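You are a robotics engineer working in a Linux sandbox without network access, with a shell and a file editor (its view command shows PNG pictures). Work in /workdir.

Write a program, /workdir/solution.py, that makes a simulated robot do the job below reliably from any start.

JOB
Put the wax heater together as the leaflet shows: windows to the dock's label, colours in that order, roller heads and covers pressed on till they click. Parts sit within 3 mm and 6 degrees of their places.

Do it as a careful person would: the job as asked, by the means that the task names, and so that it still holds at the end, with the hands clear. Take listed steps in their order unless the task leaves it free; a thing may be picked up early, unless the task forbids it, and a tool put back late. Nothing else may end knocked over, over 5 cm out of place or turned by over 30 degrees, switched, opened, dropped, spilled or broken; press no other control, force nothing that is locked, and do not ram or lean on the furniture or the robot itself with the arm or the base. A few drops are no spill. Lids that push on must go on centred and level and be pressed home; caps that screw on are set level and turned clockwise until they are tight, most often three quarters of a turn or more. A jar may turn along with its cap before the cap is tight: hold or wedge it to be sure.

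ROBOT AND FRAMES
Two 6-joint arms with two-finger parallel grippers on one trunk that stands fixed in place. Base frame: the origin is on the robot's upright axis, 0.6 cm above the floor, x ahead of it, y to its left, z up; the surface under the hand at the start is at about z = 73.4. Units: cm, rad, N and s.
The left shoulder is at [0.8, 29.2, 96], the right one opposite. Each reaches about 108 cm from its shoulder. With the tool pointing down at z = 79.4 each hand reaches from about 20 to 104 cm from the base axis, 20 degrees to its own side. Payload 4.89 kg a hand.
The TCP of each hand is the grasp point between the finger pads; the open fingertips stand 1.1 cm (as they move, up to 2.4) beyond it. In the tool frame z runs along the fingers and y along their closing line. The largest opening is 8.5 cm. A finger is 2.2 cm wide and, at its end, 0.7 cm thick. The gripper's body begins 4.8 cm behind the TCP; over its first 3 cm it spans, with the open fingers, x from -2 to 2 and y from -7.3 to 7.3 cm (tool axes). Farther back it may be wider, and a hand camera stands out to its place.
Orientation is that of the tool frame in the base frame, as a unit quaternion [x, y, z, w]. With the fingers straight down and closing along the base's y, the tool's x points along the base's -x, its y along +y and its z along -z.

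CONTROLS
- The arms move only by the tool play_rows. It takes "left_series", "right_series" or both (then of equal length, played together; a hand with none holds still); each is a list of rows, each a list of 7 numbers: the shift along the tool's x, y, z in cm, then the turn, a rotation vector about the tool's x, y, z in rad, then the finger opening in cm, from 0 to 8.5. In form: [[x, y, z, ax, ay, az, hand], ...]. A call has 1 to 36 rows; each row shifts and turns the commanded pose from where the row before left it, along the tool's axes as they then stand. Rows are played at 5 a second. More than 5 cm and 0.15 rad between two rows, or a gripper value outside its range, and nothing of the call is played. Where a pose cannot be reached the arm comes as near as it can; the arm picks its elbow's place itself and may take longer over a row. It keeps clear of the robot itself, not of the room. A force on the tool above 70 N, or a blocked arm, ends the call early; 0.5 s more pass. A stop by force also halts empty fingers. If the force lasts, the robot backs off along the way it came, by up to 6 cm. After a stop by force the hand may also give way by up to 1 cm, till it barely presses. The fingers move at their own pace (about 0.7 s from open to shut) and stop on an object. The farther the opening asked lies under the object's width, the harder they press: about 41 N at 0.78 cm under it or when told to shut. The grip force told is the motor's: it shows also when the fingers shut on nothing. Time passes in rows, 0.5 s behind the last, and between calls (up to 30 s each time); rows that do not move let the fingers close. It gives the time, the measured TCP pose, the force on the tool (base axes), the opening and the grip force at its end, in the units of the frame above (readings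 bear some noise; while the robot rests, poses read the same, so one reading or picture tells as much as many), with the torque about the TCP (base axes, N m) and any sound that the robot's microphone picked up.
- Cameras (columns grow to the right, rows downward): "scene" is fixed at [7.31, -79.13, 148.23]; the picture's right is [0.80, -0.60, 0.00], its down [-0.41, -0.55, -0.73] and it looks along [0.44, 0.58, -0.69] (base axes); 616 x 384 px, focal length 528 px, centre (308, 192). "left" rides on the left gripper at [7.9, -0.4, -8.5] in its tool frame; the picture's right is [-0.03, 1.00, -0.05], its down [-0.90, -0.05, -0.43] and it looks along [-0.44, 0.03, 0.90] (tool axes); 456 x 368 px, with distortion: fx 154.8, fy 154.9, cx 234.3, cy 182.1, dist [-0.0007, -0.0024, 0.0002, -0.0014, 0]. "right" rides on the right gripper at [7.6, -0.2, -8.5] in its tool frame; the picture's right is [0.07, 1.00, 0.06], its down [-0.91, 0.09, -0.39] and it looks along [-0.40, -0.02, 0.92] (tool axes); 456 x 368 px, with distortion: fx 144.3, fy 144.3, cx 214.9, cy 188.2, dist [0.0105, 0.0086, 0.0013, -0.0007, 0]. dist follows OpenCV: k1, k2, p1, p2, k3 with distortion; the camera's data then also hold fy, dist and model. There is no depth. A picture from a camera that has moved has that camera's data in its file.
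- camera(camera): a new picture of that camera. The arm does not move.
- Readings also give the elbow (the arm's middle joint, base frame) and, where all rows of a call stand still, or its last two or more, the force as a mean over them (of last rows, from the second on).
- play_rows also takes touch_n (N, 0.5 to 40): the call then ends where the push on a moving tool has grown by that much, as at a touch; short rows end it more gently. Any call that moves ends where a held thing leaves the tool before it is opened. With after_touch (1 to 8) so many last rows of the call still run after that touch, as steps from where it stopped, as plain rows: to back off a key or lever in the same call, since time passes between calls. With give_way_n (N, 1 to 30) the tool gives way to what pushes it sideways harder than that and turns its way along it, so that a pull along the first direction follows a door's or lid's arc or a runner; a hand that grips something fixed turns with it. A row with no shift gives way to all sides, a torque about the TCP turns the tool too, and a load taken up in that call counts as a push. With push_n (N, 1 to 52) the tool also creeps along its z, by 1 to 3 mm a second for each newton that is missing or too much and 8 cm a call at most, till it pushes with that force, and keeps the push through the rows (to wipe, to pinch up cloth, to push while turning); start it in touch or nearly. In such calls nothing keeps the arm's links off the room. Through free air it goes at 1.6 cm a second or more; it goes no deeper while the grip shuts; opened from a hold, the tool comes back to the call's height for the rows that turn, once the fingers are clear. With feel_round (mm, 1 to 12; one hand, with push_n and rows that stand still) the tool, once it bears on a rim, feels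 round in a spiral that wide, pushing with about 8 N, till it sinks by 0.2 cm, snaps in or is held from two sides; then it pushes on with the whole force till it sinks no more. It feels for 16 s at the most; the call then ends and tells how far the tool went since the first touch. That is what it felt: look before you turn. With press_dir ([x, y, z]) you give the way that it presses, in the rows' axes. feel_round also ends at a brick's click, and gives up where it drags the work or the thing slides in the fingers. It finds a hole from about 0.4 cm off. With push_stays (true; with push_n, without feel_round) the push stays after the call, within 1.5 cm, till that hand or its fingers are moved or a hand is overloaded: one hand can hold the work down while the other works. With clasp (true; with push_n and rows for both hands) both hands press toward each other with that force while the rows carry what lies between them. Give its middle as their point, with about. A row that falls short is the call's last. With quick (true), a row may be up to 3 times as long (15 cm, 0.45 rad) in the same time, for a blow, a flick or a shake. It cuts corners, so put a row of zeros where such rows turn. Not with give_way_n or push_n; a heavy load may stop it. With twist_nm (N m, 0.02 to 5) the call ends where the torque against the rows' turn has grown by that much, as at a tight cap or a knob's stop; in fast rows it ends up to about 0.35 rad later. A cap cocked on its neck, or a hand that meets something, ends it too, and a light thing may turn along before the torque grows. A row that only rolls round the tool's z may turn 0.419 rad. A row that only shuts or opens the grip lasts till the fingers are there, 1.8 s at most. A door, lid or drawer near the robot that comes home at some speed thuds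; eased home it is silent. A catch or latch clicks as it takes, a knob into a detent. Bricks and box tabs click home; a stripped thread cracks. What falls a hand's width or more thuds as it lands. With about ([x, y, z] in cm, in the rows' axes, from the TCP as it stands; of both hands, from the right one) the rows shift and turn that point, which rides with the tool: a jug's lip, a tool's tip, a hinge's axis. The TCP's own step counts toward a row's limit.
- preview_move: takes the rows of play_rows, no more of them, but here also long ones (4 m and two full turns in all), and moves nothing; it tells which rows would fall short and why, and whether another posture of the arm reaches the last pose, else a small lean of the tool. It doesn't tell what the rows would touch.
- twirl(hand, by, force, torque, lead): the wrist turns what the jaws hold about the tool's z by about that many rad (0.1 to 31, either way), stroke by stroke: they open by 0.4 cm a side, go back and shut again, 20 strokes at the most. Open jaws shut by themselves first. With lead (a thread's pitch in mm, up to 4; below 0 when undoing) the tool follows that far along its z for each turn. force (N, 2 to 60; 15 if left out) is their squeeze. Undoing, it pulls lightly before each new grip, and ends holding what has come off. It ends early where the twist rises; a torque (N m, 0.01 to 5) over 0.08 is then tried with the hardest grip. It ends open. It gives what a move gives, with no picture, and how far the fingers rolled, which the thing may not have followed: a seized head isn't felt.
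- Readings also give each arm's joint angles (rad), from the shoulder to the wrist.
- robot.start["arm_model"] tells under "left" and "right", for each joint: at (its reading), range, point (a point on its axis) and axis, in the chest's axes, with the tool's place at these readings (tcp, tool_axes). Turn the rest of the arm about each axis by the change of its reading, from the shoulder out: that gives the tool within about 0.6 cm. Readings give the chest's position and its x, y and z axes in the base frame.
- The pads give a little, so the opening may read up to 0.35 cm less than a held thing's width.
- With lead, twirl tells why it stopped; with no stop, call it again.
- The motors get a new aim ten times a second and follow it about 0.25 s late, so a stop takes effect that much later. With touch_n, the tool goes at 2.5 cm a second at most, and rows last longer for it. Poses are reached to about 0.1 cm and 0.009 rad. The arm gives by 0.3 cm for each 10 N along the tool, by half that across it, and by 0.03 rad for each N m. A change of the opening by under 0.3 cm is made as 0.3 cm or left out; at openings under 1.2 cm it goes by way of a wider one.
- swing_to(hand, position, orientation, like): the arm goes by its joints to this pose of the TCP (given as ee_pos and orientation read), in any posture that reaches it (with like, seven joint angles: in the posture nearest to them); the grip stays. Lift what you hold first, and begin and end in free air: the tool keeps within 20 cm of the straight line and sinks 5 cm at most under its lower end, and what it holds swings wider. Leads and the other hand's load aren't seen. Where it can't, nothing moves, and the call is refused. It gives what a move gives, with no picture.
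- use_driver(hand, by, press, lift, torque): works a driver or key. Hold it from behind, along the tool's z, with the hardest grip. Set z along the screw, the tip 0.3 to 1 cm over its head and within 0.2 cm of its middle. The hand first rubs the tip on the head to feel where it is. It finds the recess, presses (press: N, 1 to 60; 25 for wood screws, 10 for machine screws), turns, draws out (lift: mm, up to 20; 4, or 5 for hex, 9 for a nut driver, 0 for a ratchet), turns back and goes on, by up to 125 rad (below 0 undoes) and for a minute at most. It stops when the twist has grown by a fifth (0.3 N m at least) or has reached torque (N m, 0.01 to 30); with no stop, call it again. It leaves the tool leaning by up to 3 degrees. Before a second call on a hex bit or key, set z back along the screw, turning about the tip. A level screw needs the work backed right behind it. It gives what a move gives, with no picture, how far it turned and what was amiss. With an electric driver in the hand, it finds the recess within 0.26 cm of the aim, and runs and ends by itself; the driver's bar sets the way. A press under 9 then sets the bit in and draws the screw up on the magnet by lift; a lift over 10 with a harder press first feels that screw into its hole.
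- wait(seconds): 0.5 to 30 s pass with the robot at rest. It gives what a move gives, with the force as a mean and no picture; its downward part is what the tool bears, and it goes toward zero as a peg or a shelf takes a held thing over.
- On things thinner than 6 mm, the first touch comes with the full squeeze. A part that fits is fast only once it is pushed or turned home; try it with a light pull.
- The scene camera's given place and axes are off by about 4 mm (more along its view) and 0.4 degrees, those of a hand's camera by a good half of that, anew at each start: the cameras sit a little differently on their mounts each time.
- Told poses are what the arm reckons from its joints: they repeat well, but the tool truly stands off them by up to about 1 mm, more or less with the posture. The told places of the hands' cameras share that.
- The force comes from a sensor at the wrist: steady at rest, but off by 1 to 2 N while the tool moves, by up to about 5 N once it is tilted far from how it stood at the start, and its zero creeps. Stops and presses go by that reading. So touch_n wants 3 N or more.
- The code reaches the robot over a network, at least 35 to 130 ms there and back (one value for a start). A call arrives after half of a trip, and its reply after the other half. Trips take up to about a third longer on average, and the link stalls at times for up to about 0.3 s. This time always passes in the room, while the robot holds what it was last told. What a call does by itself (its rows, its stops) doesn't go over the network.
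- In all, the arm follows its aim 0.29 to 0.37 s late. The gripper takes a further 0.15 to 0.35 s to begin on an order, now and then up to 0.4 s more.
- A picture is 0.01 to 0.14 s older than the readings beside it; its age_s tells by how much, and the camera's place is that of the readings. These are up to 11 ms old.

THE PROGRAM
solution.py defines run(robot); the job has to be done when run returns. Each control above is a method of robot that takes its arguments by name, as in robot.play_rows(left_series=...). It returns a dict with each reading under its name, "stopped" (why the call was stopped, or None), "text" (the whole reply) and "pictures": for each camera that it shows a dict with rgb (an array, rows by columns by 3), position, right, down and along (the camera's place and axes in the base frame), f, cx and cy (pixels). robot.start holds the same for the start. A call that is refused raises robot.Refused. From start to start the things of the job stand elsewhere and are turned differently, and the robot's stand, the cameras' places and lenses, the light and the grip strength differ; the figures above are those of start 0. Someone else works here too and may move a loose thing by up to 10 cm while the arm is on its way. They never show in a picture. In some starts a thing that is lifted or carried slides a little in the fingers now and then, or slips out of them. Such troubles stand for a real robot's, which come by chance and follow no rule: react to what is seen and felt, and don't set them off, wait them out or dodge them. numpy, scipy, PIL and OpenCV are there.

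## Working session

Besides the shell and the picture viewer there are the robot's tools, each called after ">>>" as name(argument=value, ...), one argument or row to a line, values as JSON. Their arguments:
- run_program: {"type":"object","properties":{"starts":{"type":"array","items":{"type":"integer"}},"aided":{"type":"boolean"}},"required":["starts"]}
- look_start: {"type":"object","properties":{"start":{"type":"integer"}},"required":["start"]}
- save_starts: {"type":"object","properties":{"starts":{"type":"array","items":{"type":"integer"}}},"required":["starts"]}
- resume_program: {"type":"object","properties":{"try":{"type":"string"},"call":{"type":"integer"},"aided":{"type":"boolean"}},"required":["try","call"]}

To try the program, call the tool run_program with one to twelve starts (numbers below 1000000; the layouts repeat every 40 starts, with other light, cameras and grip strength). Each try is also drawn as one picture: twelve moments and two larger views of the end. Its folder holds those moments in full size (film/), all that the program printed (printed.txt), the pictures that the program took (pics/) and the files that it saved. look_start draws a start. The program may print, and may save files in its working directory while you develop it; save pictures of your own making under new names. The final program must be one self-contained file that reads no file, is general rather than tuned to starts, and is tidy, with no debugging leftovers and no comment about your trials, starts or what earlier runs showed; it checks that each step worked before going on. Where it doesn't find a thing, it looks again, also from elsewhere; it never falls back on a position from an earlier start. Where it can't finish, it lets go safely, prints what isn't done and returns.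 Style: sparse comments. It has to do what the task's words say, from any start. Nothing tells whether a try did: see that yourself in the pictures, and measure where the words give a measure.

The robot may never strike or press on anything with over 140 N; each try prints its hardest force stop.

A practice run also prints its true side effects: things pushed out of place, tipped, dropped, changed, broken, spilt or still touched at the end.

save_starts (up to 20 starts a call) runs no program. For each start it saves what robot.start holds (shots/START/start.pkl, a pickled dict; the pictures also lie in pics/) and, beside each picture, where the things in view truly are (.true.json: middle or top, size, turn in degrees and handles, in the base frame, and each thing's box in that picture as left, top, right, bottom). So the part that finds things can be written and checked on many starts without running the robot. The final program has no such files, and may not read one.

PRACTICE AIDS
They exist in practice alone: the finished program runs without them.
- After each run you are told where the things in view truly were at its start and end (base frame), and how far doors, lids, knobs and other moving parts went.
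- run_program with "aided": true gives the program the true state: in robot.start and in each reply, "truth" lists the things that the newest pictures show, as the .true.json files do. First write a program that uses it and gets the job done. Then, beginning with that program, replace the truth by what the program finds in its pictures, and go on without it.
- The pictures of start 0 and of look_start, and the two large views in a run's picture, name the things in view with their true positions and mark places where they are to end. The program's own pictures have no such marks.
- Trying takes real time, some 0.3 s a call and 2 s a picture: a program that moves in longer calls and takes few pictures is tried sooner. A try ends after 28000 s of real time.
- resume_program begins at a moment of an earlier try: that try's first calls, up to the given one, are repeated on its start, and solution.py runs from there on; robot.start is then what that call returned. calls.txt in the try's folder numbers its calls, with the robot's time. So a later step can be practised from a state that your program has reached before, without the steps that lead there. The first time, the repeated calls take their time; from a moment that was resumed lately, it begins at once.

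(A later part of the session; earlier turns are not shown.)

```bash
cd /workdir && wc -l src/*.py && cat src/f_arms.py
```

```text
  164 src/a_geometry.py
  165 src/b_shapes.py
   87 src/c_views.py
   93 src/d_edges.py
  294 src/e_search.py
  280 src/f_arms.py
  224 src/g_plan.py
  509 src/h_job.py
 1816 total


# ---------------------------------------------------------------- arms

TRUNK = np.array([span((-20, 17), (-58, 58), (60, 81)), span((-15, 13), (-19.5, 19.5), (81, 150))]
                 + [box((17, 17, 26), (6, y, 92)) for y in (-42, 42)])
OPEN = 8.5


class Arm:
    """Where one arm's links are for a pose, or an array of poses, of its tool."""

    def __init__(self, hand, eye):
        self.hand, self.eye = hand, eye
        self.sign = 1 if hand == 'left' else -1
        self.base, self.offset = np.array([6, 42 * self.sign, 96.0]), -13.4 * self.sign
        self.park = shift(42, 58 * self.sign, 112) @ spin(Z, 23 * self.sign) @ spin(Y, 180)
        self.grippers, self.robot = {}, TRUNK

    def mind(self, other, tool, *loads):
        """Keep clear of the other arm, whose tool stands in this pose."""
        self.robot = np.array([*TRUNK, *grown([*tool @ other.gripper(OPEN), *other.links(tool)[0], *loads], 1)])

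    def gripper(self, opening):
        if opening not in self.grippers:
            camera = box((8.6, 5.6, 7.4), self.eye + (-0.8, 0, -2.1))
            self.grippers[opening] = np.array([*gripper_boxes(opening), camera])
        return self.grippers[opening]

    def wrist(self, origin, z):
        """The wrist's centre, the normal of the arm's plane and the middle wrist axis."""
        centre = origin - 24.2 * z
        dx, dy, _ = (centre - self.base).T
        pan = np.arctan2(dy, dx) - np.arcsin(self.offset / np.maximum(np.hypot(dx, dy), 13.4))
        normal = np.array([-np.sin(pan), np.cos(pan), 0 * pan]).T
        return centre, normal, cross(z, normal)

    def stance(self, tool):
        """Place, lean and wrist roll: six numbers that the arm can change evenly."""
        x, y, z = (tool[..., :3, k] for k in range(3))
        zero = -self.wrist(place(tool), z)[2]
        roll = np.arctan2(-dot(zero, y), dot(zero, x))
        return np.concatenate([place(tool), z[..., :2] / np.sinc(tilt(tool) / np.pi)[..., None], roll[..., None]], -1)

    def tool(self, stance):
        origin, lean, roll = np.split(stance, [3, 5], -1)
        angle = norm(lean, axis=-1, keepdims=True)
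        z = np.concatenate([lean * np.sinc(angle / np.pi), -np.cos(angle)], -1)
        zero = -unit(self.wrist(origin, z)[2])
        x = zero * np.cos(roll) + cross(z, zero) * np.sin(roll)
        return frames(x, cross(z, x), z, origin)

    def links(self, tool):
        """Boxes of the wrist housings, forearm and upper arm, and the distance from shoulder to wrist.

        That distance is infinite where the arm can't take the pose.
        """
        centre, normal, axis = self.wrist(place(tool), tool[..., :3, 2])
        bend, axis = norm(axis, axis=-1), unit(axis)
        knee, aside = centre - 10 * axis, self.offset * normal
        out = knee - aside - self.base
        stretch = norm(out, axis=-1)
        along = (stretch ** 2 + 42.5 ** 2 - 39.2 ** 2)[..., None] / (2 * stretch[..., None])
        elbow = self.base + along * unit(out) + np.sqrt(abs(42.5 ** 2 - along ** 2)) * cross(unit(out), normal)
        boxes = rod(np.array([centre, knee, knee - aside, elbow + aside]),
                    np.array([knee, knee - aside, elbow, self.base + aside]), np.array([normal, axis, normal, normal]),
                    np.reshape([4.3, 5, 5, 6], (4,) + (1,) * centre.ndim))
        fine = ((bend > 0.4) & (dot(axis, tool[..., :3, 0]) < 0.98) & (stretch < 79.7)
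                & (dot(out, cross(normal, Z)) > 14) & (norm((centre - self.base)[..., :2], axis=-1) > 24))
        return np.moveaxis(boxes, 0, -3), np.where(fine, stretch, np.inf)

    def stretch(self, tool):
        return self.links(tool)[1]

    def hand_boxes(self, tool, opening, load):
        own = self.gripper(opening)
        return tool[..., None, :, :] @ [own[0] if load is None else load, *own]

    def clearance(self, tool, opening, obstacles, load=None):
        """The least room around fingers, arm and load; coarse parts count as nearer."""
        links, stretch = self.links(tool)
        hand = self.hand_boxes(tool, opening, load)
        moving = np.concatenate([hand, links[..., :3, :, :]], -3)
        margins = np.repeat([0, 0.4, 1], [7, hand.shape[-3] - 7, 3])
        room = (gaps(moving, obstacles).min(-1) - margins).min(-1)
        itself = np.minimum(gaps(hand[..., -7:, :, :], links[..., 2:, :, :]).min((-1, -2)),
                            gaps(moving, self.robot).min((-1, -2)))
        return np.where(np.isfinite(stretch) & (itself > 1), room, -np.inf)

    def length(self, start, goal):
        return duration(self.stance(goal) - self.stance(start))


def duration(change):
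    """About how many rows a change of stance takes at full speed."""
    return np.maximum(norm(change[..., :3], axis=-1) / 4.5, norm(change[..., 3:], axis=-1) / 0.14)


def stopovers(first, last, count=260):
    """Stances strewn around and above the straight way between two stances, many of them more upright."""
    rng = np.random.default_rng(0)
    stances = first + rng.choice([0, 0, 0.25, 0.5, 0.75, 1, 1], (count, 3)).repeat([3, 2, 1], 1) * (last - first)
    stances[:, :2] += rng.normal(size=(count, 2)) * rng.choice([0, 5, 10, 16], (count, 1))
    stances[:, 2] = min(first[2], last[2]) + 2 + rng.random(count) ** 1.7 * (abs(last[2] - first[2]) + 22)
    stances[::3, 3:5] = rng.normal(0, 0.15, stances[::3, 3:5].shape)
    return stances


def passing(nodes, stance):
    """How closely, from 0 to 1, the leg between each two nodes passes a stance."""
    points = (nodes - stance) / (6, 6, 3, 0.3, 0.3, 0.8)
    inner = points @ points.T
    own = np.diag(inner)[:, None]
    length = own + own.T - 2 * inner + 1e-9
    share = np.clip((own - inner) / length, 0, 1)
    return np.exp(2 * share * (own - inner) - own - share ** 2 * length)


def route(arm, start, goal, opening, obstacles, risk, load=None):
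    """Waypoints of a cheap free way that leaves and enters tight places vertically, or None.

    `risk` prices each row by where the lowest point of hand and load is.
    """
    def column(tool):
        tools = slid(tool, Z, np.arange(0, 31, 1.25))
        room = arm.clearance(tools, opening, obstacles, load)
        free = np.logical_and.accumulate(room[1:] > min(room[0] - 0.3, 0.2))
        return arm.stance(tools[:1 + free.sum()])

    def room_at(stances):
        return arm.clearance(arm.tool(stances), opening, obstacles, load)

    def tightness(room):
        return np.where(room > 0.8, 15 * np.maximum(2 - room, 0), np.inf)

    # The measured start may lie just outside the arm's limits.
    nudges = np.random.default_rng(0).normal(size=(60, 6)) * np.linspace(0, (1, 1, 0.3, 0.04, 0.04, 0.04), 60)
    starts = arm.stance(start) + nudges
    rising, sinking = column(arm.tool(starts[np.isfinite(room_at(starts)).argmax()])), column(goal)
    first, last, ends = 0, len(rising), len(rising) + len(sinking)
    nodes = np.vstack([rising, sinking, stopovers(rising[0], sinking[0])])
    tight = tightness(room_at(nodes))
    usable = np.isfinite(tight) | (np.arange(len(nodes)) < ends)
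    nodes, tight = nodes[usable], tight[usable]
    hands = arm.hand_boxes(arm.tool(nodes), opening, load)
    spots = np.c_[hands[:, 0, :2, 3], (hands[..., 2, 3] - abs(hands[..., 2, :3]).sum(2)).min(1)]
    price = 1 + sum(weight * risk(share * spots + (1 - share) * spots[:, None])
                    for share, weight in ((0, 0.15), (0.33, 0.35), (0.67, 0.35), (1, 0.15)))
    plain = (duration(nodes - nodes[:, None]) + 2) * price
    cost = plain + np.maximum(tight, tight[:, None])
    checked = np.zeros(cost.shape, bool)
    checked[first, :last] = checked[last:ends, last] = True
    cost[checked] = plain[checked]
    for _ in range(250):
        total, before = dijkstra(cost, indices=first, return_predecessors=True)
        if np.isinf(total[last]):
            break
        path = [last]
        while path[0] != first:
            path.insert(0, before[path[0]])
        open_legs = [leg for leg in zip(path, path[1:]) if not checked[leg]]
        if not open_legs:
            return list(arm.tool(nodes[path[1:]]))
        for a, b in open_legs:
            stances = np.linspace(nodes[a], nodes[b], int(2 * duration(nodes[b] - nodes[a])) + 3)
            tolls = tightness(room_at(stances))
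            cost[a, b], checked[a, b] = plain[a, b] + tolls.max(), True
            if tolls.max() > max(tight[a], tight[b]) + 3:
                cost += 0.15 * total[last] * ~checked * passing(nodes, stances[tolls == tolls.max()].mean(0))
    return None


class Trouble(Exception):
    """A step did not work out."""


class Lost(Trouble):
    """Things may no longer be where they were seen."""


class Rig:
    """The robot's controls, in poses."""

    def __init__(self, robot):
        self.robot, self.state, self.clicked = robot, robot.start, False
        self.arms, self.cameras, self.asked = [], {}, dict.fromkeys(HANDS, OPEN)
        for hand in HANDS:
            picture = self.robot.camera(camera=hand)['pictures'][hand]
            self.cameras[hand] = Camera(picture)
            self.arms.append(Arm(hand, apply(inv(self.tool(hand)), np.array(picture['position']))))
        for arm, other in itertools.permutations(self.arms):
            arm.mind(other, other.park)

    def tool(self, hand):
        axes = Rotation.from_quat(self.state[hand + '_orientation']).as_matrix()
        return pose_of(axes, self.state[hand + '_ee_pos'])

    def opening(self, hand):
        return float(np.clip(self.state[hand + '_opening'], 0, OPEN))

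    def force(self, hand):
        return np.array(self.state[hand + '_ft_force'])

    def look(self, hand):
        picture = self.robot.camera(camera=hand)['pictures'][hand]
        return View(self.cameras[hand], picture, self.tool(hand), self.opening(hand))

    def play(self, hand, steps, **options):
        """Play rows of shifts and turns; gives why they stopped, or None."""
        rows = [[*map(float, step), float(self.asked[hand])] for step in steps]
        for first in range(0, len(rows), 36):
            try:
                self.state = self.robot.play_rows(**{hand + '_series': rows[first:first + 36]}, **options)
            except self.robot.Refused as refusal:
                raise Trouble(refusal) from None
            self.clicked |= bool(re.search('heard.*(snap|click)', self.state['text']))
            if self.state['stopped']:
                break
        return self.state['stopped']

    def grip(self, hand, opening):
        self.asked[hand] = opening
        self.play(hand, np.zeros((1, 6)))
        return self.opening(hand)

    def legs(self, arm, waypoints):
        """Rows for each leg of a way, easing in and out."""
        start = self.tool(arm.hand)
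        for goal in waypoints:
            if arm.length(start, goal) < 0.005:
                continue
            first, last = arm.stance(start), arm.stance(goal)
            for count in itertools.count(int(duration(last - first)) + 3):
                pace = np.minimum(np.minimum(np.arange(count), np.arange(count)[::-1]) + 0.7, 2.5)
                poses = arm.tool(first + np.outer(np.r_[0, pace].cumsum() / pace.sum(), last - first))
                steps = np.array([np.r_[place(step), turn_vector(step)] for step in inv(poses[:-1]) @ poses[1:]])
                if norm(steps[:, :3], axis=1).max() < 4.9 and norm(steps[:, 3:], axis=1).max() < 0.148:
                    break
                if count > 150:
                    raise Trouble('the wrist would have to flip over')
            yield list(steps)
            start = goal

    def follow(self, arm, waypoints):
        """Move through free air, and check that the tool arrived."""
        steps = sum(self.legs(arm, waypoints), [])
        for _ in range(3):
            stopped = self.play(arm.hand, steps + [np.zeros(6)])
            if stopped or norm(self.force(arm.hand)) > 15:
                raise Lost(stopped or 'the tool met something')
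            left = arm.length(self.tool(arm.hand), waypoints[-1])
            if left < 0.2 and norm(place(self.tool(arm.hand)) - place(waypoints[-1])) < 0.25:
                return
            if left > 2:
                break
            steps = sum(self.legs(arm, waypoints[-1:]), [])
        raise Trouble('the arm fell short')

    def give_way(self, arm):
        """Yield to whatever pushes on the tool."""
        for _ in range(8):
            if norm(self.force(arm.hand)) > 9:
                self.play(arm.hand, [np.r_[0.4 * unit(self.force(arm.hand)) @ self.tool(arm.hand)[:3, :3], 0, 0, 0]])

    def probe(self, hand, goal, force, step=0.4):
        """Move straight and slowly until the goal or a touch; tells whether it touched."""
        move = inv(self.tool(hand)) @ goal
        count = min(int(max(norm(place(move)) / step, norm(turn_vector(move)) / 0.03)) + 1, 36)
        stopped = self.play(hand, [np.r_[place(move), turn_vector(move)] / count] * count, touch_n=force)
        if stopped and 'left the tool' in stopped:
            raise Lost(stopped)
        return bool(stopped)

    def press(self, hand, force, floor):
        """Push straight down for as long as the tool keeps sinking toward the height `floor`."""
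        while True:
            before = self.tool(hand)
            self.play(hand, np.zeros((5, 6)), push_n=force, press_dir=[float(v) for v in -before[2, :3]])
            if not floor + 0.2 < self.tool(hand)[2, 3] < before[2, 3] - 0.4:
                return
```

```bash
cd /workdir && cat src/h_job.py | head -420
```

```text
# ---------------------------------------------------------------- the job

ORDER = (1, 0, 2)
TASKS = [(kind or CARTRIDGES[slot], slot) for kind in (HEATER, None, HEAD, COVER) for slot in ORDER]
PECKS = [(0, 0), (0, 0), (0.22, 0), (-0.22, 0), (0, 0.2), (0, -0.2), (0, 0), (0.45, 0), (-0.45, 0),
         (0.22, 0.2), (-0.22, 0.2), (0.22, -0.2), (-0.22, -0.2), (0.7, 0), (-0.7, 0), (0, 0.4), (0, -0.4), (0, 0)]
GLANCES = np.array([spin(Z, roll) @ spin(X, aside) @ spin(Y, 11)
                    for aside in (0, -18, 18, -36, 36) for roll in range(0, 360, 30)])
MISHAPS = 7


def slip(kind, eye, before, after):
    """How far a held part's foot has moved, in units of what the hand's camera can tell."""
    foot = -Z * kind.size / 2
    move, sight = apply(after, foot) - apply(before, foot), unit(apply(before, foot) - eye)
    return np.hypot(norm(cross(move, sight)) / 0.22, move @ sight / (0.8 if kind is HEAD else 0.35))


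def viewpoints(target, bearing, rise, distance):
    """Frames at a place beside the target, each turned like a tool whose camera sees the target from there."""
    away = apply(spin(Z, bearing) @ spin(Y, -rise), X)
    return shift(*target + distance * away) @ turn(turn_between(Z, away)) @ spin(Y, 180) @ GLANCES


class Job:
    def __init__(self, robot):
        self.rig = Rig(robot)
        self.arms = self.rig.arms
        self.bench = self.active = None
        self.held = self.hold = None
        self.todo, self.sweeps = list(TASKS), 0

    # moving about

    def pose(self, arm):
        return self.rig.tool(arm.hand)

    def layer(self):
        """The height up to which things that have been moved unseen may stand."""
        return 11.2 if any(kind.step < 2 for kind, _ in self.todo) else 3.5

    def roomy(self, arm, tools):
        layer = self.bench.dock @ span((-52, 60), (-26, 30), (TABLE, self.layer()))
        return arm.clearance(tools, OPEN, [*self.bench.obstacles(), layer])

    def way(self, arm, start, goal, opening, part=None, hold=None):
        """An empty hand keeps high; a part is carried low and away from the table's edge."""
        def risk(points):
            x, y, z = np.moveaxis(apply(inv(self.bench.dock), points), -1, 0)
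            low = 10 * np.clip(self.layer() + 1.5 - z, 0, 1)
            if part is None:
                return low
            edge = np.exp(np.minimum(0.2 * z + 1 - np.minimum(y + 24.8, x + 53) / 4, 1))
            return z / 10 + 8 * edge + low * (len(self.bench.loose()) < len(self.todo))

        return route(arm, start, goal, opening, self.bench.obstacles(part), risk, part and hold @ part.kind.box)

    def go(self, arm, goal):
        """Move one arm to a pose, with the other one parked; tells whether there was a way."""
        opening = max(self.rig.asked[arm.hand], round(self.rig.opening(arm.hand), 1))
        way = self.way(arm, self.pose(arm), goal, opening, self.held, self.hold)
        if way is None:
            return False
        if self.active not in (None, arm):
            self.park()
        self.active = arm
        self.rig.follow(arm, way)
        return True

    def park(self):
        if self.active and not self.go(self.active, self.active.park):
            raise Trouble('no free way to park an arm')
        self.active = None

    def back_off(self, distance):
        self.rig.give_way(self.active)
        tool = self.pose(self.active)
        path = slid(tool, way_out(tool), np.linspace(0, distance, 6))
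        path = path[np.isfinite(self.active.stretch(path))]
        if len(path):
            self.rig.follow(self.active, path[-1:])

    def open_wide(self, arm):
        """Open the fingers out of the camera's way, where there is room for that."""
        if arm.clearance(self.pose(arm), OPEN, self.bench.obstacles()) > 0.5:
            self.rig.asked[arm.hand] = OPEN

    def look_from(self, arm, tool):
        self.open_wide(arm)
        if not self.go(arm, tool):
            return None
        if self.rig.asked[arm.hand] != OPEN:
            self.rig.grip(arm.hand, OPEN)
        return self.rig.look(arm.hand)

    # looking

    def find_dock(self):
        views, dock = [], None
        for arm in self.arms:
            self.rig.follow(arm, [shift(z=max(112 - self.pose(arm)[2, 3], 0)) @ self.pose(arm), arm.park])
        for x, y, lean in ((60, 16, 12), (75, 10, 20), (45, 20, 0)):
            for arm in self.arms:
                self.rig.follow(arm, [shift(x, arm.sign * y, 112) @ spin(Y, 180 - lean)])
                views.append(self.rig.look(arm.hand))
                self.rig.follow(arm, [arm.park])
            dock = spot_dock(views)
            if dock is not None:
                break
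        else:
            raise Trouble('the dock was not found')
        self.measure_dock(dock, views)
        views += self.sweep([(0, -13, 23, 0, 20), (3, 0, 25, 75, 0), (-3, 0, 25, -75, 0)])
        self.measure_dock(self.bench.dock, views)
        note('dock', dock=self.bench.dock, cameras={h: vars(c) for h, c in self.rig.cameras.items()})  # DEV
        return views

    def measure_dock(self, dock, views):
        dock = calibrate(dock, views)
        learn_colours(dock, views)
        self.bench = Bench(self.arms, dock, leaflet_box(dock, views))

    def sweep(self, extra=()):
        """Pictures of the whole table, each half by the nearer hand, from a little elsewhere each time."""
        views, aside = [], (0, 3, -3)[self.sweeps % 3]
        self.sweeps += 1
        stands = [(x + aside, y + aside, 31, 0, -5) for x, y in ((41, -20), (41, 4), (24, 4), (24, -20), (7, -20), (7, 4))]
        for arm in sorted(self.arms, key=lambda arm: arm is not self.active):
            for x, y, z, yaw, lean in [*stands, *extra]:
                tools = np.array([self.bench.dock @ shift(-arm.sign * x, y - back * (1 if y > -15 else -1), z)
                                  @ spin(Z, 90 - arm.sign * yaw) @ spin(Y, 180 - lean - (0 if yaw or y < -15 else 2.5 * back))
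                                  @ shift(*-arm.eye) for back in range(0, 25, 2)])
                looks = (self.look_from(arm, tool) for tool in tools[self.roomy(arm, tools) > 1])
                views += itertools.islice(filter(None, looks), 1)
        return views

    def survey(self, views=None):
        """Find all loose parts anew, looking again from elsewhere while some are missing."""
        views = views or self.sweep()
        keep(self, 'survey', len(views))  # DEV
        self.bench.locate(self.todo, views)
        if len(self.bench.loose()) < len(self.todo):
            views += self.sweep()
            keep(self, 'survey', len(views))  # DEV
            self.bench.locate(self.todo, views)

    def look_at(self, target, bearing, near, screens):
        """A close, slanting picture of a point from one side, or None."""
        stands, options = list(itertools.product((0, 4, 9), (50, 62, 76))), []
        tools = np.vstack([viewpoints(target, bearing, rise, near + far)[:36] for far, rise in stands])
        costs = np.repeat([3 * far + 1.3 * (rise - 50) for far, rise in stands], 36) + 50 * hidden(target, place(tools), screens)
        for arm in self.arms:
            own = tools @ shift(*-arm.eye)
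            total = costs + arm.length(self.pose(arm), own) + 15 * (arm is not self.active)
            options += [(total[k], arm, own[k]) for k in np.flatnonzero((tilt(own) < 0.95) & (self.roomy(arm, own) > 2.1))]
        options.sort(key=lambda option: option[0])
        return next(filter(None, (self.look_from(arm, tool) for _, arm, tool in options[:5])), None)

    def side_ways(self, arm, screens):
        """Yields ways for the free arm to where it sees the held part across the holding hand's line of sight."""
        tool, shape = self.pose(self.active), self.held.kind.shape
        points = apply(tool @ self.hold, shape.corner)
        target, options = points.mean(0), []
        sight = unit(target - apply(tool, self.active.eye))
        for bearing, rise, distance in itertools.product(range(0, 360, 15), (10, 25, 40), (14, 18, 23, 29, 36)):
            tools = viewpoints(target, bearing, rise, distance)
            eye = place(tools[0])
            seen = 1 - hidden(eye, points, screens).mean()
            options.append((seen * norm(cross(sight, unit(target - eye))) / (distance + 15), tools @ shift(*-arm.eye)))
        for _, tools in sorted(options, key=lambda option: -option[0])[:250]:
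            tools = tools[(tilt(tools) < 1.05) & np.isfinite(arm.stretch(tools))]
            tools = tools[self.roomy(arm, tools) > 2.1] if len(tools) else tools
            if len(tools):
                yield self.way(arm, self.pose(arm), tools[arm.length(self.pose(arm), tools).argmin()], OPEN)

    def look_across(self, screens):
        """A picture of the held part by the other hand's camera, or None."""
        rig, tool = self.rig, self.pose(self.active)
        arm, = (arm for arm in self.arms if arm is not self.active)
        arm.mind(self.active, tool, tool @ self.hold @ self.held.kind.box)
        screens = [*screens, *self.active.links(tool)[0], tool @ self.active.gripper(OPEN)[-1]]
        way = next(filter(None, itertools.islice(self.side_ways(arm, screens), 8)), None)
        try:
            if way:
                rig.asked[arm.hand] = OPEN
                rig.follow(arm, way)
                return rig.look(arm.hand)
        finally:
            if way:
                rig.follow(arm, self.way(arm, self.pose(arm), arm.park, OPEN) or [*way[::-1], arm.park])
            arm.mind(self.active, self.active.park)
        return None

    def inspect(self, part):
        """Look at a part from close by to get its exact pose and which way round it lies."""
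        kind, bench, views = part.kind, self.bench, []
        level = part.pose[:3, abs(part.pose[2, :3]).argmin()]
        for first in (45, 0):
            bearings = np.degrees(np.arctan2(level[1], level[0])) + first + np.arange(0, 360, 90)
            views += filter(None, [self.look_at(place(part.pose), bearing, 15 + 0.7 * kind.size[2], bench.others(part))
                                   for bearing in bearings])
            if len(views) < 2:
                continue
            fit, margin = examine(kind, part.pose, bench.dock, views, bench.others(part))
            if fit.share < kind.sure + 0.1:
                fits = [fit, *tumbled(bench.glow(kind, views, part), place(part.pose), bench.dock, bench.others(part))]
                fit, margin = examine(kind, max(fits, key=lambda fit: fit.evidence).pose, bench.dock, views, bench.others(part))
            note('inspect', kind.name, len(views), round(fit.share, 2), round(margin, 2), before=part.pose, pose=fit.pose, others=bench.others(part))  # DEV
            if fit.share < SHOWN:
                break
            if margin > 1.2 or not first:
                part.pose = fit.pose
                return
        bench.phantoms.append((kind, place(part.pose)))
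        raise Lost(f'the {kind.name} is not where it was seen')

    # handling

    def take(self, part, transfer):
        """Grip a part; tells whether there was a way to it and on to its goal."""
        arm, grasp, rig, bench, kind = transfer.arm, transfer.grasp, self.rig, self.bench, part.kind
        tool, hover = part.pose @ grasp.pose, shift(z=kind.depth + 2) @ transfer.goal @ grasp.pose
        if not self.way(arm, tool, hover, grasp.width, part, inv(grasp.pose)):
            return False
        up = way_out(tool)
        rise = (apply(part.box, CUBE) @ up).max() - (apply(tool @ arm.gripper(transfer.before)[0], CUBE) @ up).min() + 1.5
        rig.asked[arm.hand] = transfer.before
        if not self.go(arm, shift(*rise * up) @ tool):
            return False
        share, _ = support(kind.shape, part.pose, [rig.look(arm.hand)], [*bench.dock @ SCREENS, *bench.others(part)])
        note('hover', part.kind.name, round(share, 2), arm.hand, 'xyz'[grasp.axis], round(np.degrees(tilt(tool))), round(np.degrees(tilt(hover))), round(grasp.area, 1), pose=part.pose, others=self.bench.others(part))  # DEV
        if share < 0.12:
            raise Lost(f'the {kind.name} has been moved')
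        if rig.probe(arm.hand, tool, 7) and (place(self.pose(arm)) - place(tool)) @ up > 0.25:
            raise Lost('the fingers met something')
        if abs(rig.grip(arm.hand, 0) - grasp.width) > 0.4:
            rig.grip(arm.hand, transfer.before)
            raise Lost('the grip missed')
        self.held, self.hold = part, inv(self.pose(arm)) @ part.pose
        self.hold[:3, :3], self.hold[1, 3] = grasp.pose[:3, :3].T, 0
        return True

    def watch_hold(self, doubtful):
        """Follow the held part if it has slid, by a second picture where there is doubt; tells whether it has."""
        arm, kind, tool = self.active, self.held.kind, self.pose(self.active)
        screens = [*tool @ gripper_boxes(self.rig.opening(arm.hand) + 0.3), *self.bench.dock @ SCREENS,
                   *boxes_near(self.bench.others(self.held), tool, 15)]
        views = [self.rig.look(arm.hand)]
        seen, share = fit_in_hand(kind, views, self.hold, screens)
        note('carried', kind.name, self.rig.opening(arm.hand), round(share, 2), round(slip(kind, arm.eye, self.hold, seen), 1), pose=tool @ self.hold)  # DEV
        doubtful = doubtful or ALWAYS  # DEV
        if doubtful or slip(kind, arm.eye, self.hold, seen) > 1:
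            views += filter(None, [self.look_across(screens)])
            seen, share = fit_in_hand(kind, views, self.hold, screens)
            note('across', kind.name, len(views), round(norm(views[-1].eye - place(tool @ seen))), round(share, 2), round(slip(kind, arm.eye, self.hold, seen), 1), pose=tool @ seen, hold=self.hold, screens=screens)  # DEV
        slid_far = share > 0.45 and slip(kind, arm.eye, self.hold, seen) > (1 if len(views) > 1 else 2.5)
        if slid_far:
            self.hold = seen
            note('SLID', kind.name, pose=tool @ self.hold)  # DEV
        return slid_far

    def bring(self, goal, height):
        """Carry the held part to this height above a goal."""
        if not self.go(self.active, shift(z=height) @ goal @ inv(self.hold)):
            raise Trouble('no free way for the ' + self.held.kind.name)
        self.check_grip()

    def check_grip(self):
        if self.rig.opening(self.active.hand) < 1:
            raise Lost(f'the {self.held.kind.name} slipped out')

    def let_go(self, pose, opening):
        self.rig.grip(self.active.hand, opening)
        part, self.held = self.held, None
        part.pose = pose
        self.back_off(4.5)
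        self.rig.look(self.active.hand)  # DEV
        note('released', part.kind.name, pose=part.pose)  # DEV

    def set_down(self, goal, opening):
        self.bring(goal, 2)
        self.rig.probe(self.active.hand, shift(z=-1) @ goal @ inv(self.hold), 4, 0.15)
        self.held.moves += 1
        self.let_go(goal, opening)

    def lower(self, target, felt):
        """Lower the held part toward the tool's `target`, and push if it has entered; tells whether it is home.

        `felt` collects the heights at which the part has borne a light push.
        """
        kind, rig, hand = self.held.kind, self.rig, self.active.hand

        def left():
            return rig.tool(hand)[2, 3] - target[2, 3]

        def tell(what):  # DEV
            note('  ' + what, self.bench.dock[:3, :3].T @ (place(rig.tool(hand)) - place(target)), rig.state[hand + '_ft_force'], rig.clicked, (rig.state['stopped'] or '')[:17])  # DEV
        rig.probe(hand, shift(z=left()) @ target, 5, 0.2)
        tell('over')  # DEV
        rig.probe(hand, shift(z=kind.depth - 0.6) @ target, 4, 0.15)
        tell('mouth')  # DEV
        if left() > kind.depth - 0.35 or kind is HEAD:
            rig.press(hand, 20 if kind is HEAD else 11, target[2, 3])
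            tell('light')  # DEV
        entered = left() < (min([1, *felt]) - 0.08 if kind is HEAD else max([kind.depth, *felt]) - 0.33)
        felt.append(left())
        if entered and kind is not HEAD and left() > 0.3:
            rig.probe(hand, target, 35 if kind.tight > 1 else 12, 0.3)
            tell('lower')  # DEV
        if not entered or left() > kind.tight + 0.9:
            return False
        for force in kind.pushes:
            if left() < -0.5 or (rig.clicked and left() < 0.15):
                break
            rig.press(hand, force, target[2, 3])
            tell('press')  # DEV
            if not kind.clicks and left() < 0.15:
                break
        return rig.clicked if kind.clicks else abs(left()) < (0.9 if kind is HEATER else 0.25)

    def seat(self, goal, opening):
        """Bring the held part to its seat, feel for the mouth, and push it home."""
        part, kind = self.held, self.held.kind
        self.bring(goal, kind.depth + 2)
        self.rig.clicked, felt = False, []
        for count, (across, along) in enumerate(PECKS):
            if count in (0, 1, 6, 13) and self.watch_hold(count > 0 or kind is HEAD):
                felt.clear()
            target = goal @ inv(self.hold)
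            home = self.lower(shift(*across * cross(Z, target[:3, 1]) + along * target[:3, 1]) @ target, felt)
            self.check_grip()
            height = (self.pose(self.active) - target)[2, 3]
            if home or height < (-0.5 if kind is COVER else kind.depth - 1.2) and kind is not HEAD:
                self.let_go(goal, opening)
                if not home:
                    self.press_home(part, goal, kind.tight)
                return
            note('PECK', kind.name, round(height, 2))  # DEV
            self.back_off(kind.depth + 1.2 - min(height, kind.depth))
            if height < -0.5:
                break
        raise Trouble(f'the {kind.name} does not go into its seat')

    def press_home(self, part, seat, height):
        """Press with the fingertips on a part that stands up to `height` above its seat."""
        rig, kind = self.rig, part.kind
        part.pose, rig.clicked = shift(z=height) @ seat, False
        arms = sorted(self.arms, key=lambda arm: arm is not self.active)
        opening, yaws = (4.6, (90, -90)) if kind is HEATER else (0, (0, 180, 90, -90))
        for lean, arm, yaw in itertools.product((0, 10, -10, 20, -20), arms, yaws):
            tool = (shift(z=kind.size[2] / 2 + abs(lean) / 70) @ seat @ spin(X, lean) @ spin(Z, yaw) @ spin(Y, 180)
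                    @ shift(z=-fingertip(opening)))
            if arm.clearance(tool, opening, self.bench.obstacles(part)) > 0.1 and self.go(arm, shift(z=height + 2) @ tool):
                rig.grip(arm.hand, opening)
                rig.probe(arm.hand, shift(z=-0.6) @ tool, 5, 0.25)
                for force in (20, *kind.pushes):
                    if not rig.clicked:
                        rig.press(arm.hand, force, tool[2, 3])
                left = self.pose(arm)[2, 3] - tool[2, 3]
                note('PRESSED', kind.name, round(left, 2), rig.clicked)  # DEV
                part.pose = seat
                self.back_off(3)
                if rig.clicked or abs(left) < 0.35:
                    return
                break
        raise Lost(f'the {kind.name} is not home')

    def carry(self, part, ways, put):
        """Take a part by the first of the ways that the arm can go, and put it there."""
        for transfer in itertools.islice(ways, 40):
            if self.take(part, transfer):
                put(transfer.goal, transfer.after)
                return True
        return False

    def put_aside(self):
        """Set the held part down in the open."""
        arm, part = self.active, self.held
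        width, obstacles = round(self.rig.opening(arm.hand), 1), self.bench.obstacles(part)
        for goal in sorted(sum(self.bench.free_poses(part), []), key=lambda goal: tilt(goal @ inv(self.hold)) > 1):
            way = approach(arm, goal @ inv(self.hold), width, obstacles, (1.4, 0.7), 6)
            if way and self.go(arm, shift(z=2) @ goal @ inv(self.hold)):
                return self.set_down(goal, way[1])
        return self.set_down(part.pose, width + 0.9)

    def get_clear(self):
        """After a mishap, take the hand back and empty it."""
        arm = self.active
        if arm is None:
            return
        self.rig.play(arm.hand, np.zeros((8, 6)))
        if self.rig.opening(arm.hand) < 1:
            self.held = None
        self.back_off(3)
        if self.held:
            self.watch_hold(True)
            self.put_aside()

    def make_room(self, part, slot):
        """Set a part down in the open, or else a neighbour that is in the way."""
        bench = self.bench
        for least in (0.25, -0.1):
            for other in [part, *bench.blockers(part, least)]:
                if other.moves < 3 and bench.can_take(other, least):
                    if other is not part:
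                        self.inspect(other)
                    note('MOVE', other.kind.name, least)  # DEV
                    if self.carry(other, bench.to_free_spot(other, slot, least), self.set_down):
                        return
        raise Lost('there is no room to take the ' + part.kind.name)

    def choose(self, tasks):
        """The part and the slot that are easiest to do now."""
        options = []
        for kind, slot in dict(reversed(tasks)).items():
            for part in self.bench.loose(kind):
                transfer = next(self.bench.to_seat(part, slot, enough=0.5), None)
                cost = transfer.cost + (transfer.arm is not self.active) if transfer else 99 - self.bench.can_take(part)
```

```bash
cd /workdir && sed -n 420,520p src/h_job.py && cat src/g_plan.py
```

```text
                cost = transfer.cost + (transfer.arm is not self.active) if transfer else 99 - self.bench.can_take(part)
                on_dock = gaps(part.box, self.bench.dock @ DOCK_BODY @ np.diag([1, 1, 12, 1])).min() < 0
                options.append((cost - 200 * on_dock, len(options), part, slot))
        if not options:
            raise Lost('no part for this step is in sight')
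        return min(options)[2:]

    def advance(self):
        """Seat one part of the step at hand, or make room for that."""
        tasks = [task for task in self.todo if task[0].step == self.todo[0][0].step]
        part, slot = self.choose(tasks)
        self.inspect(part)
        for kind, other in tasks:
            seat = self.bench.sits_in(part, other) if kind is part.kind else None
            if seat is not None:
                self.press_home(part, seat, (part.pose - seat)[2, 3])
                slot = other
                break
        else:
            if not self.carry(part, self.bench.to_seat(part, slot), self.seat):
                self.make_room(part, slot)
                return
        part.slot = slot
        self.todo.remove((part.kind, slot))

    def clear_the_dock(self):
        """Move away the parts that could no longer be taken once the stacks stand."""
        for part in filter(self.bench.gets_shut_in, self.bench.loose()):
            self.inspect(part)
            if self.bench.gets_shut_in(part) and self.bench.can_take(part):
                note('MOVE', part.kind.name, 'early')  # DEV
                self.carry(part, self.bench.to_free_spot(part, 1, 0.25), self.set_down)

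    def check_windows(self):
        """Look at the seated heaters from the label's side, and take back any that faces away."""
        bench = self.bench
        view = self.look_at(apply(bench.dock, 7 * Z), np.degrees(np.arctan2(-bench.dock[1, 1], -bench.dock[0, 1])), 22, [])
        for part in bench.parts if view else ():
            if part.kind is HEATER and part.slot is not None:
                turned = part.pose @ spin(Z, 180)
                right, wrong = (Fit(HEATER, pose, bench.dock, [view], bench.others(part)) for pose in (part.pose, turned))
                note('window', round(right.share, 2), round(right.evidence, 1), round(wrong.share, 2), round(wrong.evidence, 1))  # DEV
                if wrong.share > HEATER.sure and wrong.evidence > 1.1 * right.evidence:
                    self.todo.insert(0, (HEATER, part.slot))
                    part.pose, part.slot = turned, None

    def work(self):
        restore(self)  # DEV
        if self.bench is None:
            self.survey(self.find_dock())
        mishaps, cleared, troubled, lost = 0, False, False, False
        for _ in range(70):
            if not self.todo or mishaps > MISHAPS:
                return
            try:
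                if troubled:
                    self.get_clear()
                if lost:
                    self.survey()
                troubled, lost, before = False, False, list(self.todo)
                keep(self)  # DEV
                if not cleared and before[0][0] is HEATER:
                    self.clear_the_dock()
                    cleared = True
                self.advance()
                if before[0][0] is HEATER and self.todo[0][0] is not HEATER:
                    self.check_windows()
                if len(self.todo) < len(before):
                    mishaps = 0
            except Trouble as trouble:
                note('TROUBLE', trouble)  # DEV
                mishaps, lost, troubled = mishaps + 1, troubled or isinstance(trouble, Lost), True

    def leave(self):
        if self.held:
            self.get_clear()
        if self.active:
            self.open_wide(self.active)
        self.park()


def run(robot):
    job = Job(robot)
    for stage in (job.work, job.leave):
        try:
            stage()
        except Trouble as trouble:
            print('Stopped:', trouble)
    if job.todo:
        print('Not done:', ', '.join(f'{kind.name} {slot + 1}' for kind, slot in job.todo))


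# ---------------------------------------------------------------- planning

WHOLE_TABLE = ((-51, 58), (-27, 16))
SHOWN = 0.3


class Grasp:
    """The tool's pose in a part's frame: closing along one of its axes, leaning about that axis."""

    def __init__(self, kind, axis, degrees, flip, height, depth):
        closing = np.eye(3)[axis]
        z = spin(closing, degrees)[:3, :3] @ -(Y if axis == 2 else Z)
        self.axis, self.width = axis, float(kind.size[axis])
        tip = height * Z + depth * z
        axes = np.column_stack([cross(flip * closing, z), flip * closing, z])
        self.pose = pose_of(axes, tip - fingertip(self.width) * z)
        pad = tip + grid((-1, 1.1), (-3.65, 0), 0, 0.2)[..., [0, 2, 1]].reshape(-1, 3) @ axes.T
        touching = pad[(abs(pad - place(kind.body)) < np.diag(kind.body)[:3] - 0.1).all(1)]
        self.area = 0.04 * len(touching)
        self.centre = touching.sum(0) / max(len(touching), 1)
        self.cost = 3 / min(self.area + 0.01, 4.5) + 0.6 * norm(self.centre[:2]) + (0.3, 0, 1.5)[axis]


@functools.cache
def grasps(kind):
    heights = {HEAD: (-0.2, 0.05), COVER: (0, 0.8, 1.5), HEATER: (-3.6, 0, 3.7)}.get(kind, (-4, 0, 3.8, 4.05))
    options = itertools.product(range(3), np.arange(0, 360, 7.5), (-1, 1), heights, (1.1, 0.7, 0.3, -0.1, -0.5))
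    found = (Grasp(kind, *option) for option in options if kind.size[option[0]] < 7)
    bodies = [gripper_boxes(min(width, OPEN))[6:] for width in kind.size]
    return [grasp for grasp in found if grasp.area > 1.8 and gaps(grasp.pose @ bodies[grasp.axis], kind.box).min() > 0.3]


class Part:
    def __init__(self, kind, pose):
        self.kind, self.pose, self.slot, self.moves = kind, pose, None, 0

    @property
    def box(self):
        return self.pose @ (self.kind.box if self.slot is None else self.kind.body)


class Transfer:
    """How one arm takes a part from its pose to a goal, with the openings before and after."""

    def __init__(self, cost, arm, grasp, goal, before, after):
        self.cost, self.arm, self.grasp, self.goal = cost, arm, grasp, goal
        self.before, self.after = before, after


def way_out(tool):
    """The steepest way up along which the pads slide past a part."""
    return unit(Z - tool[2, 1] * tool[:3, 1])


def approach(arm, tool, width, obstacles, slacks, rise, least=0.25):
    """Cost and opening for coming down to a grasp, or None. Table and board come first in `obstacles`."""
    if arm.clearance(tool, width, obstacles) < least + 0.03:
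        return None
    path = slid(tool, way_out(tool), (0, rise, 1.5, 3.5, 6, 9, 13))
    stretch = arm.stretch(path)
    if np.isinf(stretch[1]):
        return None
    room, opening = -1, None
    for slack in slacks:
        if slack / 2 > room and arm.clearance(tool, width + slack, obstacles[:2]) > least + 0.03:
            around = arm.clearance(path[np.isfinite(stretch)], width + slack, obstacles[2:]).min()
            room, opening = max((room, opening), (min(around, slack / 2), width + slack))
    return (0.4 / max(room, 0.1) + 0.1 * max(stretch[:2].max() - 74, 0), opening) if room >= least else None


def transfers(arms, kind, pose, goals, obstacles, rise, limit=np.inf, enough=0.0, least=0.25, puts=None):
    """Yields ways to bring a part to one of the goals, cheapest first to within `enough`."""
    options = grasps(kind)
    ups = np.array([pose, *goals])[:, 2, :3].T
    down = -np.array([grasp.pose[:3, 2] for grasp in options]) @ ups
    fine = (down > [0.42] + [0.2] * len(goals)) & (np.array([grasp.centre for grasp in options]) @ ups > -0.3)
    lean = np.arccos(np.clip(down, 0, 1))
    costs = (np.array([grasp.cost + 3 * pose[2, grasp.axis] ** 2 for grasp in options])[:, None]
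             + lean[:, :1] ** 2 + lean[:, 1:] ** 3)
    pairs = np.argwhere(fine[:, :1] & fine[:, 1:] & (costs < limit))
    ready, picks, puts = [], {}, {} if puts is None else puts
    for i, j in pairs[np.argsort(costs[tuple(pairs.T)], kind='stable')]:
        grasp, goal = options[i], goals[j]
        while ready and ready[0].cost < costs[i, j] + 1.5 + enough:
            yield ready.pop(0)
        for arm in arms:
            if (arm, i) not in picks and puts.get((arm, i, j), True):
                picks[arm, i] = approach(arm, pose @ grasp.pose, grasp.width, obstacles, (2.0, 1.4, 0.9), 7, least)
            if picks.get((arm, i)) and (arm, i, j) not in puts:
                puts[arm, i, j] = approach(arm, goal @ grasp.pose, grasp.width, obstacles, (1.4, 0.7), rise)
            pick, put = picks.get((arm, i)), puts.get((arm, i, j))
            if pick and put:
                turning = norm((arm.stance(pose @ grasp.pose) - arm.stance(goal @ grasp.pose))[3:])
                ready.append(Transfer(costs[i, j] + pick[0] + put[0] + 0.08 * turning, arm, grasp, goal, pick[1], put[1]))
                ready.sort(key=lambda transfer: transfer.cost)
    yield from ready


class Bench:
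    """What is known of the things on the table."""

    def __init__(self, arms, dock, leaflet):
        self.arms, self.dock, self.parts, self.phantoms = arms, dock, [], []
        towel, other_job = span((-53, -22), (16, 40), (TABLE, 7)), span((64, 120), (-25, 60), (TABLE, 27))
        self.fixed = [*dock @ FIXTURES, leaflet, dock @ towel, dock @ other_job]

    def loose(self, kind=None):
        return [part for part in self.parts if part.slot is None and kind in (None, part.kind)]

    def others(self, *parts):
        return [other.box for other in self.parts if other not in parts]

    def obstacles(self, *parts):
        return np.array([*self.fixed, *self.others(*parts)])

    def glow(self, kind, views, part=None):
        lookalikes = self.fixed[-3:] if kind in CARTRIDGES else self.obstacles(part)[2 if kind is COVER else 3:]
        return Glow(kind, views, lookalikes)

    def admit(self, fits, count, least):
        """Take the best of these fits for parts, as long as they leave each other room."""
        def merit(fit):
            doubts = sum(kind is fit.kind and norm(spot - place(fit.pose)) < 2 for kind, spot in self.phantoms)
            return fit.share - 0.1 * doubts

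        found = []
        for fit in sorted(fits, key=lambda fit: -fit.evidence):
            twins = (other.kind is fit.kind and norm(place(other.pose - fit.pose)) < 2 for other in self.parts + found)
            others = self.others() + [other.pose @ other.kind.box for other in found]
            if merit(fit) > least and not any(twins) and footing(fit.kind, fit.pose, self.dock, others) > -0.5:
                found.append(fit)
        for fit in sorted(found, key=merit, reverse=True)[:count]:
            self.parts.append(Part(fit.kind, fit.pose))
            note('found', fit.kind.name, round(fit.share, 2), least, pose=fit.pose)  # DEV

    def locate(self, tasks, views):
        """Find the parts for these tasks: first those that are plain to see, then tumbled ones."""
        self.parts = [part for part in self.parts if part.slot is not None]
        counts = collections.Counter(kind for kind, _ in tasks)
        for kind, count in counts.items():
            self.admit(resting(kind, self.dock, views, self.others(), WHOLE_TABLE, count), count, kind.sure)
        for kind, count in (counts - collections.Counter(part.kind for part in self.loose())).items():
            glow, others = self.glow(kind, views), self.others()
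            fits = list(resting(kind, self.dock, views, others, WHOLE_TABLE, count))
            for spot in glow.spots(self.dock, WHOLE_TABLE, 2 + count):
                fits += tumbled(glow, spot, self.dock, others)
            for slot, height in itertools.product(range(3), np.arange(0, kind.depth, 0.8)):
                pose = shift(z=height) @ self.seats(kind, slot)[0]
                if kind.step == tasks[0][0].step and nearest_views(views, pose):
                    fits.append(Fit(kind, pose, self.dock, nearest_views(views, pose), others))
            self.admit(fits, count, SHOWN)

    def seats(self, kind, slot):
        seat = self.dock @ shift(SLOTS[slot], 0, kind.home)
        return [seat] if kind is HEATER else [seat, seat @ spin(Z, 180)]

    def sits_in(self, part, slot):
        """The seat in whose mouth the part already stands the right way round, or None."""
        for seat in self.seats(part.kind, slot):
            off = inv(seat) @ part.pose
            if norm(off[:2, 3]) < 0.5 and abs(off[2, 3]) < part.kind.depth + 0.1 and norm(turn_vector(off)) < 0.12:
                return seat
        return None

    def to_seat(self, part, slot, pose=None, **options):
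        return transfers(self.arms, part.kind, part.pose if pose is None else pose, self.seats(part.kind, slot),
                         self.obstacles(part), part.kind.depth + 2, **options)

    def free_spots(self, part):
        """Level places with the most room around them, as x and y in the dock's frame."""
        spots = np.array(list(itertools.product([-42, -38, *range(-24, 19, 3), 38, 42, 46], range(-14, 7, 2))), float)
        room = gaps([box((1, 1, 20), (x, y, 9)) for x, y in spots], inv(self.dock) @ self.obstacles(part)[2:]).min(1)
        cost = (0.04 * norm((spots - (0, -12)) * (1, 2), axis=1) - 0.5 * np.minimum(room, 9)
                + 0.03 * norm(spots - place(inv(self.dock) @ part.pose)[:2], axis=1))
        chosen = []
        for k in np.argsort(cost):
            if room[k] > 4.5 and all(norm(spots[k] - other) > 9 for other in chosen):
                chosen.append(spots[k])
        return chosen[:6]

    def free_poses(self, part):
        """Yields groups of resting poses in the open, the handiest first."""
        standing, lying, on_edge = [np.eye(4)], [spin(X, 90), spin(X, -90)], [spin(Y, 90), spin(Y, -90)]
        rests = (standing, lying, on_edge) if part.kind.size[2] > 7 else (lying, standing, on_edge)
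        spots, things = self.free_spots(part), self.obstacles(part)[2:]
        for group, some in itertools.product(rests, (spots[:2], spots[2:])):
            poses = [self.dock @ shift(x, y, ground(x, y) + abs(rest[2, :3]) @ part.kind.size / 2) @ spin(Z, degrees) @ rest
                     for (x, y), rest, degrees in itertools.product(some, group, (0, 45, -45, 90, -90, 135, -135, 180))]
            yield [pose for pose in poses if gaps(pose @ part.kind.box, things).min() > 1.5
                   and norm(place(pose) - place(part.pose)) + 5 * norm(turn_vector(inv(pose) @ part.pose)) > 5]

    def to_free_spot(self, part, slot, least):
        """Yields ways to set a part down, if possible where it can well be taken to its seat."""
        groups, puts = list(self.free_poses(part)), {}
        for limit, goals in itertools.product((3.8, 6, None), groups):
            if limit:
                goals = [goal for goal in goals if any(self.to_seat(part, slot, goal, limit=limit, enough=9, puts=puts))]
            yield from itertools.islice(transfers(self.arms, part.kind, part.pose, goals, self.obstacles(part), 6,
                                                  enough=0.5, least=least), 10)

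    def can_take(self, part, least=0.25, without=()):
        obstacles = self.obstacles(part, *without)
        return any(approach(arm, part.pose @ grasp.pose, grasp.width, obstacles, (0.9,), 7, least)
                   for grasp in grasps(part.kind) for arm in self.arms
                   if tilt(part.pose @ grasp.pose) < 1.13 and part.pose[2, :3] @ grasp.centre > -0.3)

    def blockers(self, part, least):
        """The fewest loose neighbours without which the part could be taken."""
        near = sorted((other for other in self.loose() if other is not part), key=lambda other: gaps(other.box, part.box).min())
        groups = (group for count in (1, 2, 4) for group in itertools.combinations(near[:4], min(count, len(near))))
        return next((group for group in groups if self.can_take(part, least, group)), ())

    def gets_shut_in(self, part):
        """Whether the stacks on the dock will leave too little room to take this part."""
        if gaps(part.box, self.dock @ DOCK_BODY).min() > 8:
            return False
        stacks = [self.dock @ span((x - 2.8, x + 2.8), (-1.7, 1.7), (0, part.kind.mouth + 0.6)) for x in SLOTS]
        staying = [other.box for other in self.loose() if other is not part and other.kind.step >= part.kind.step]
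        ways = (approach(arm, part.pose @ grasp.pose, grasp.width, np.array([*self.fixed, *stacks, *staying]), (1.4,), 7)
                for grasp in grasps(part.kind) for arm in self.arms
                if grasp.axis < 2 and grasp.area > 2.5 and tilt(part.pose @ grasp.pose) < 0.8)
        return not any(way and way[0] < 0.9 for way in ways)
```

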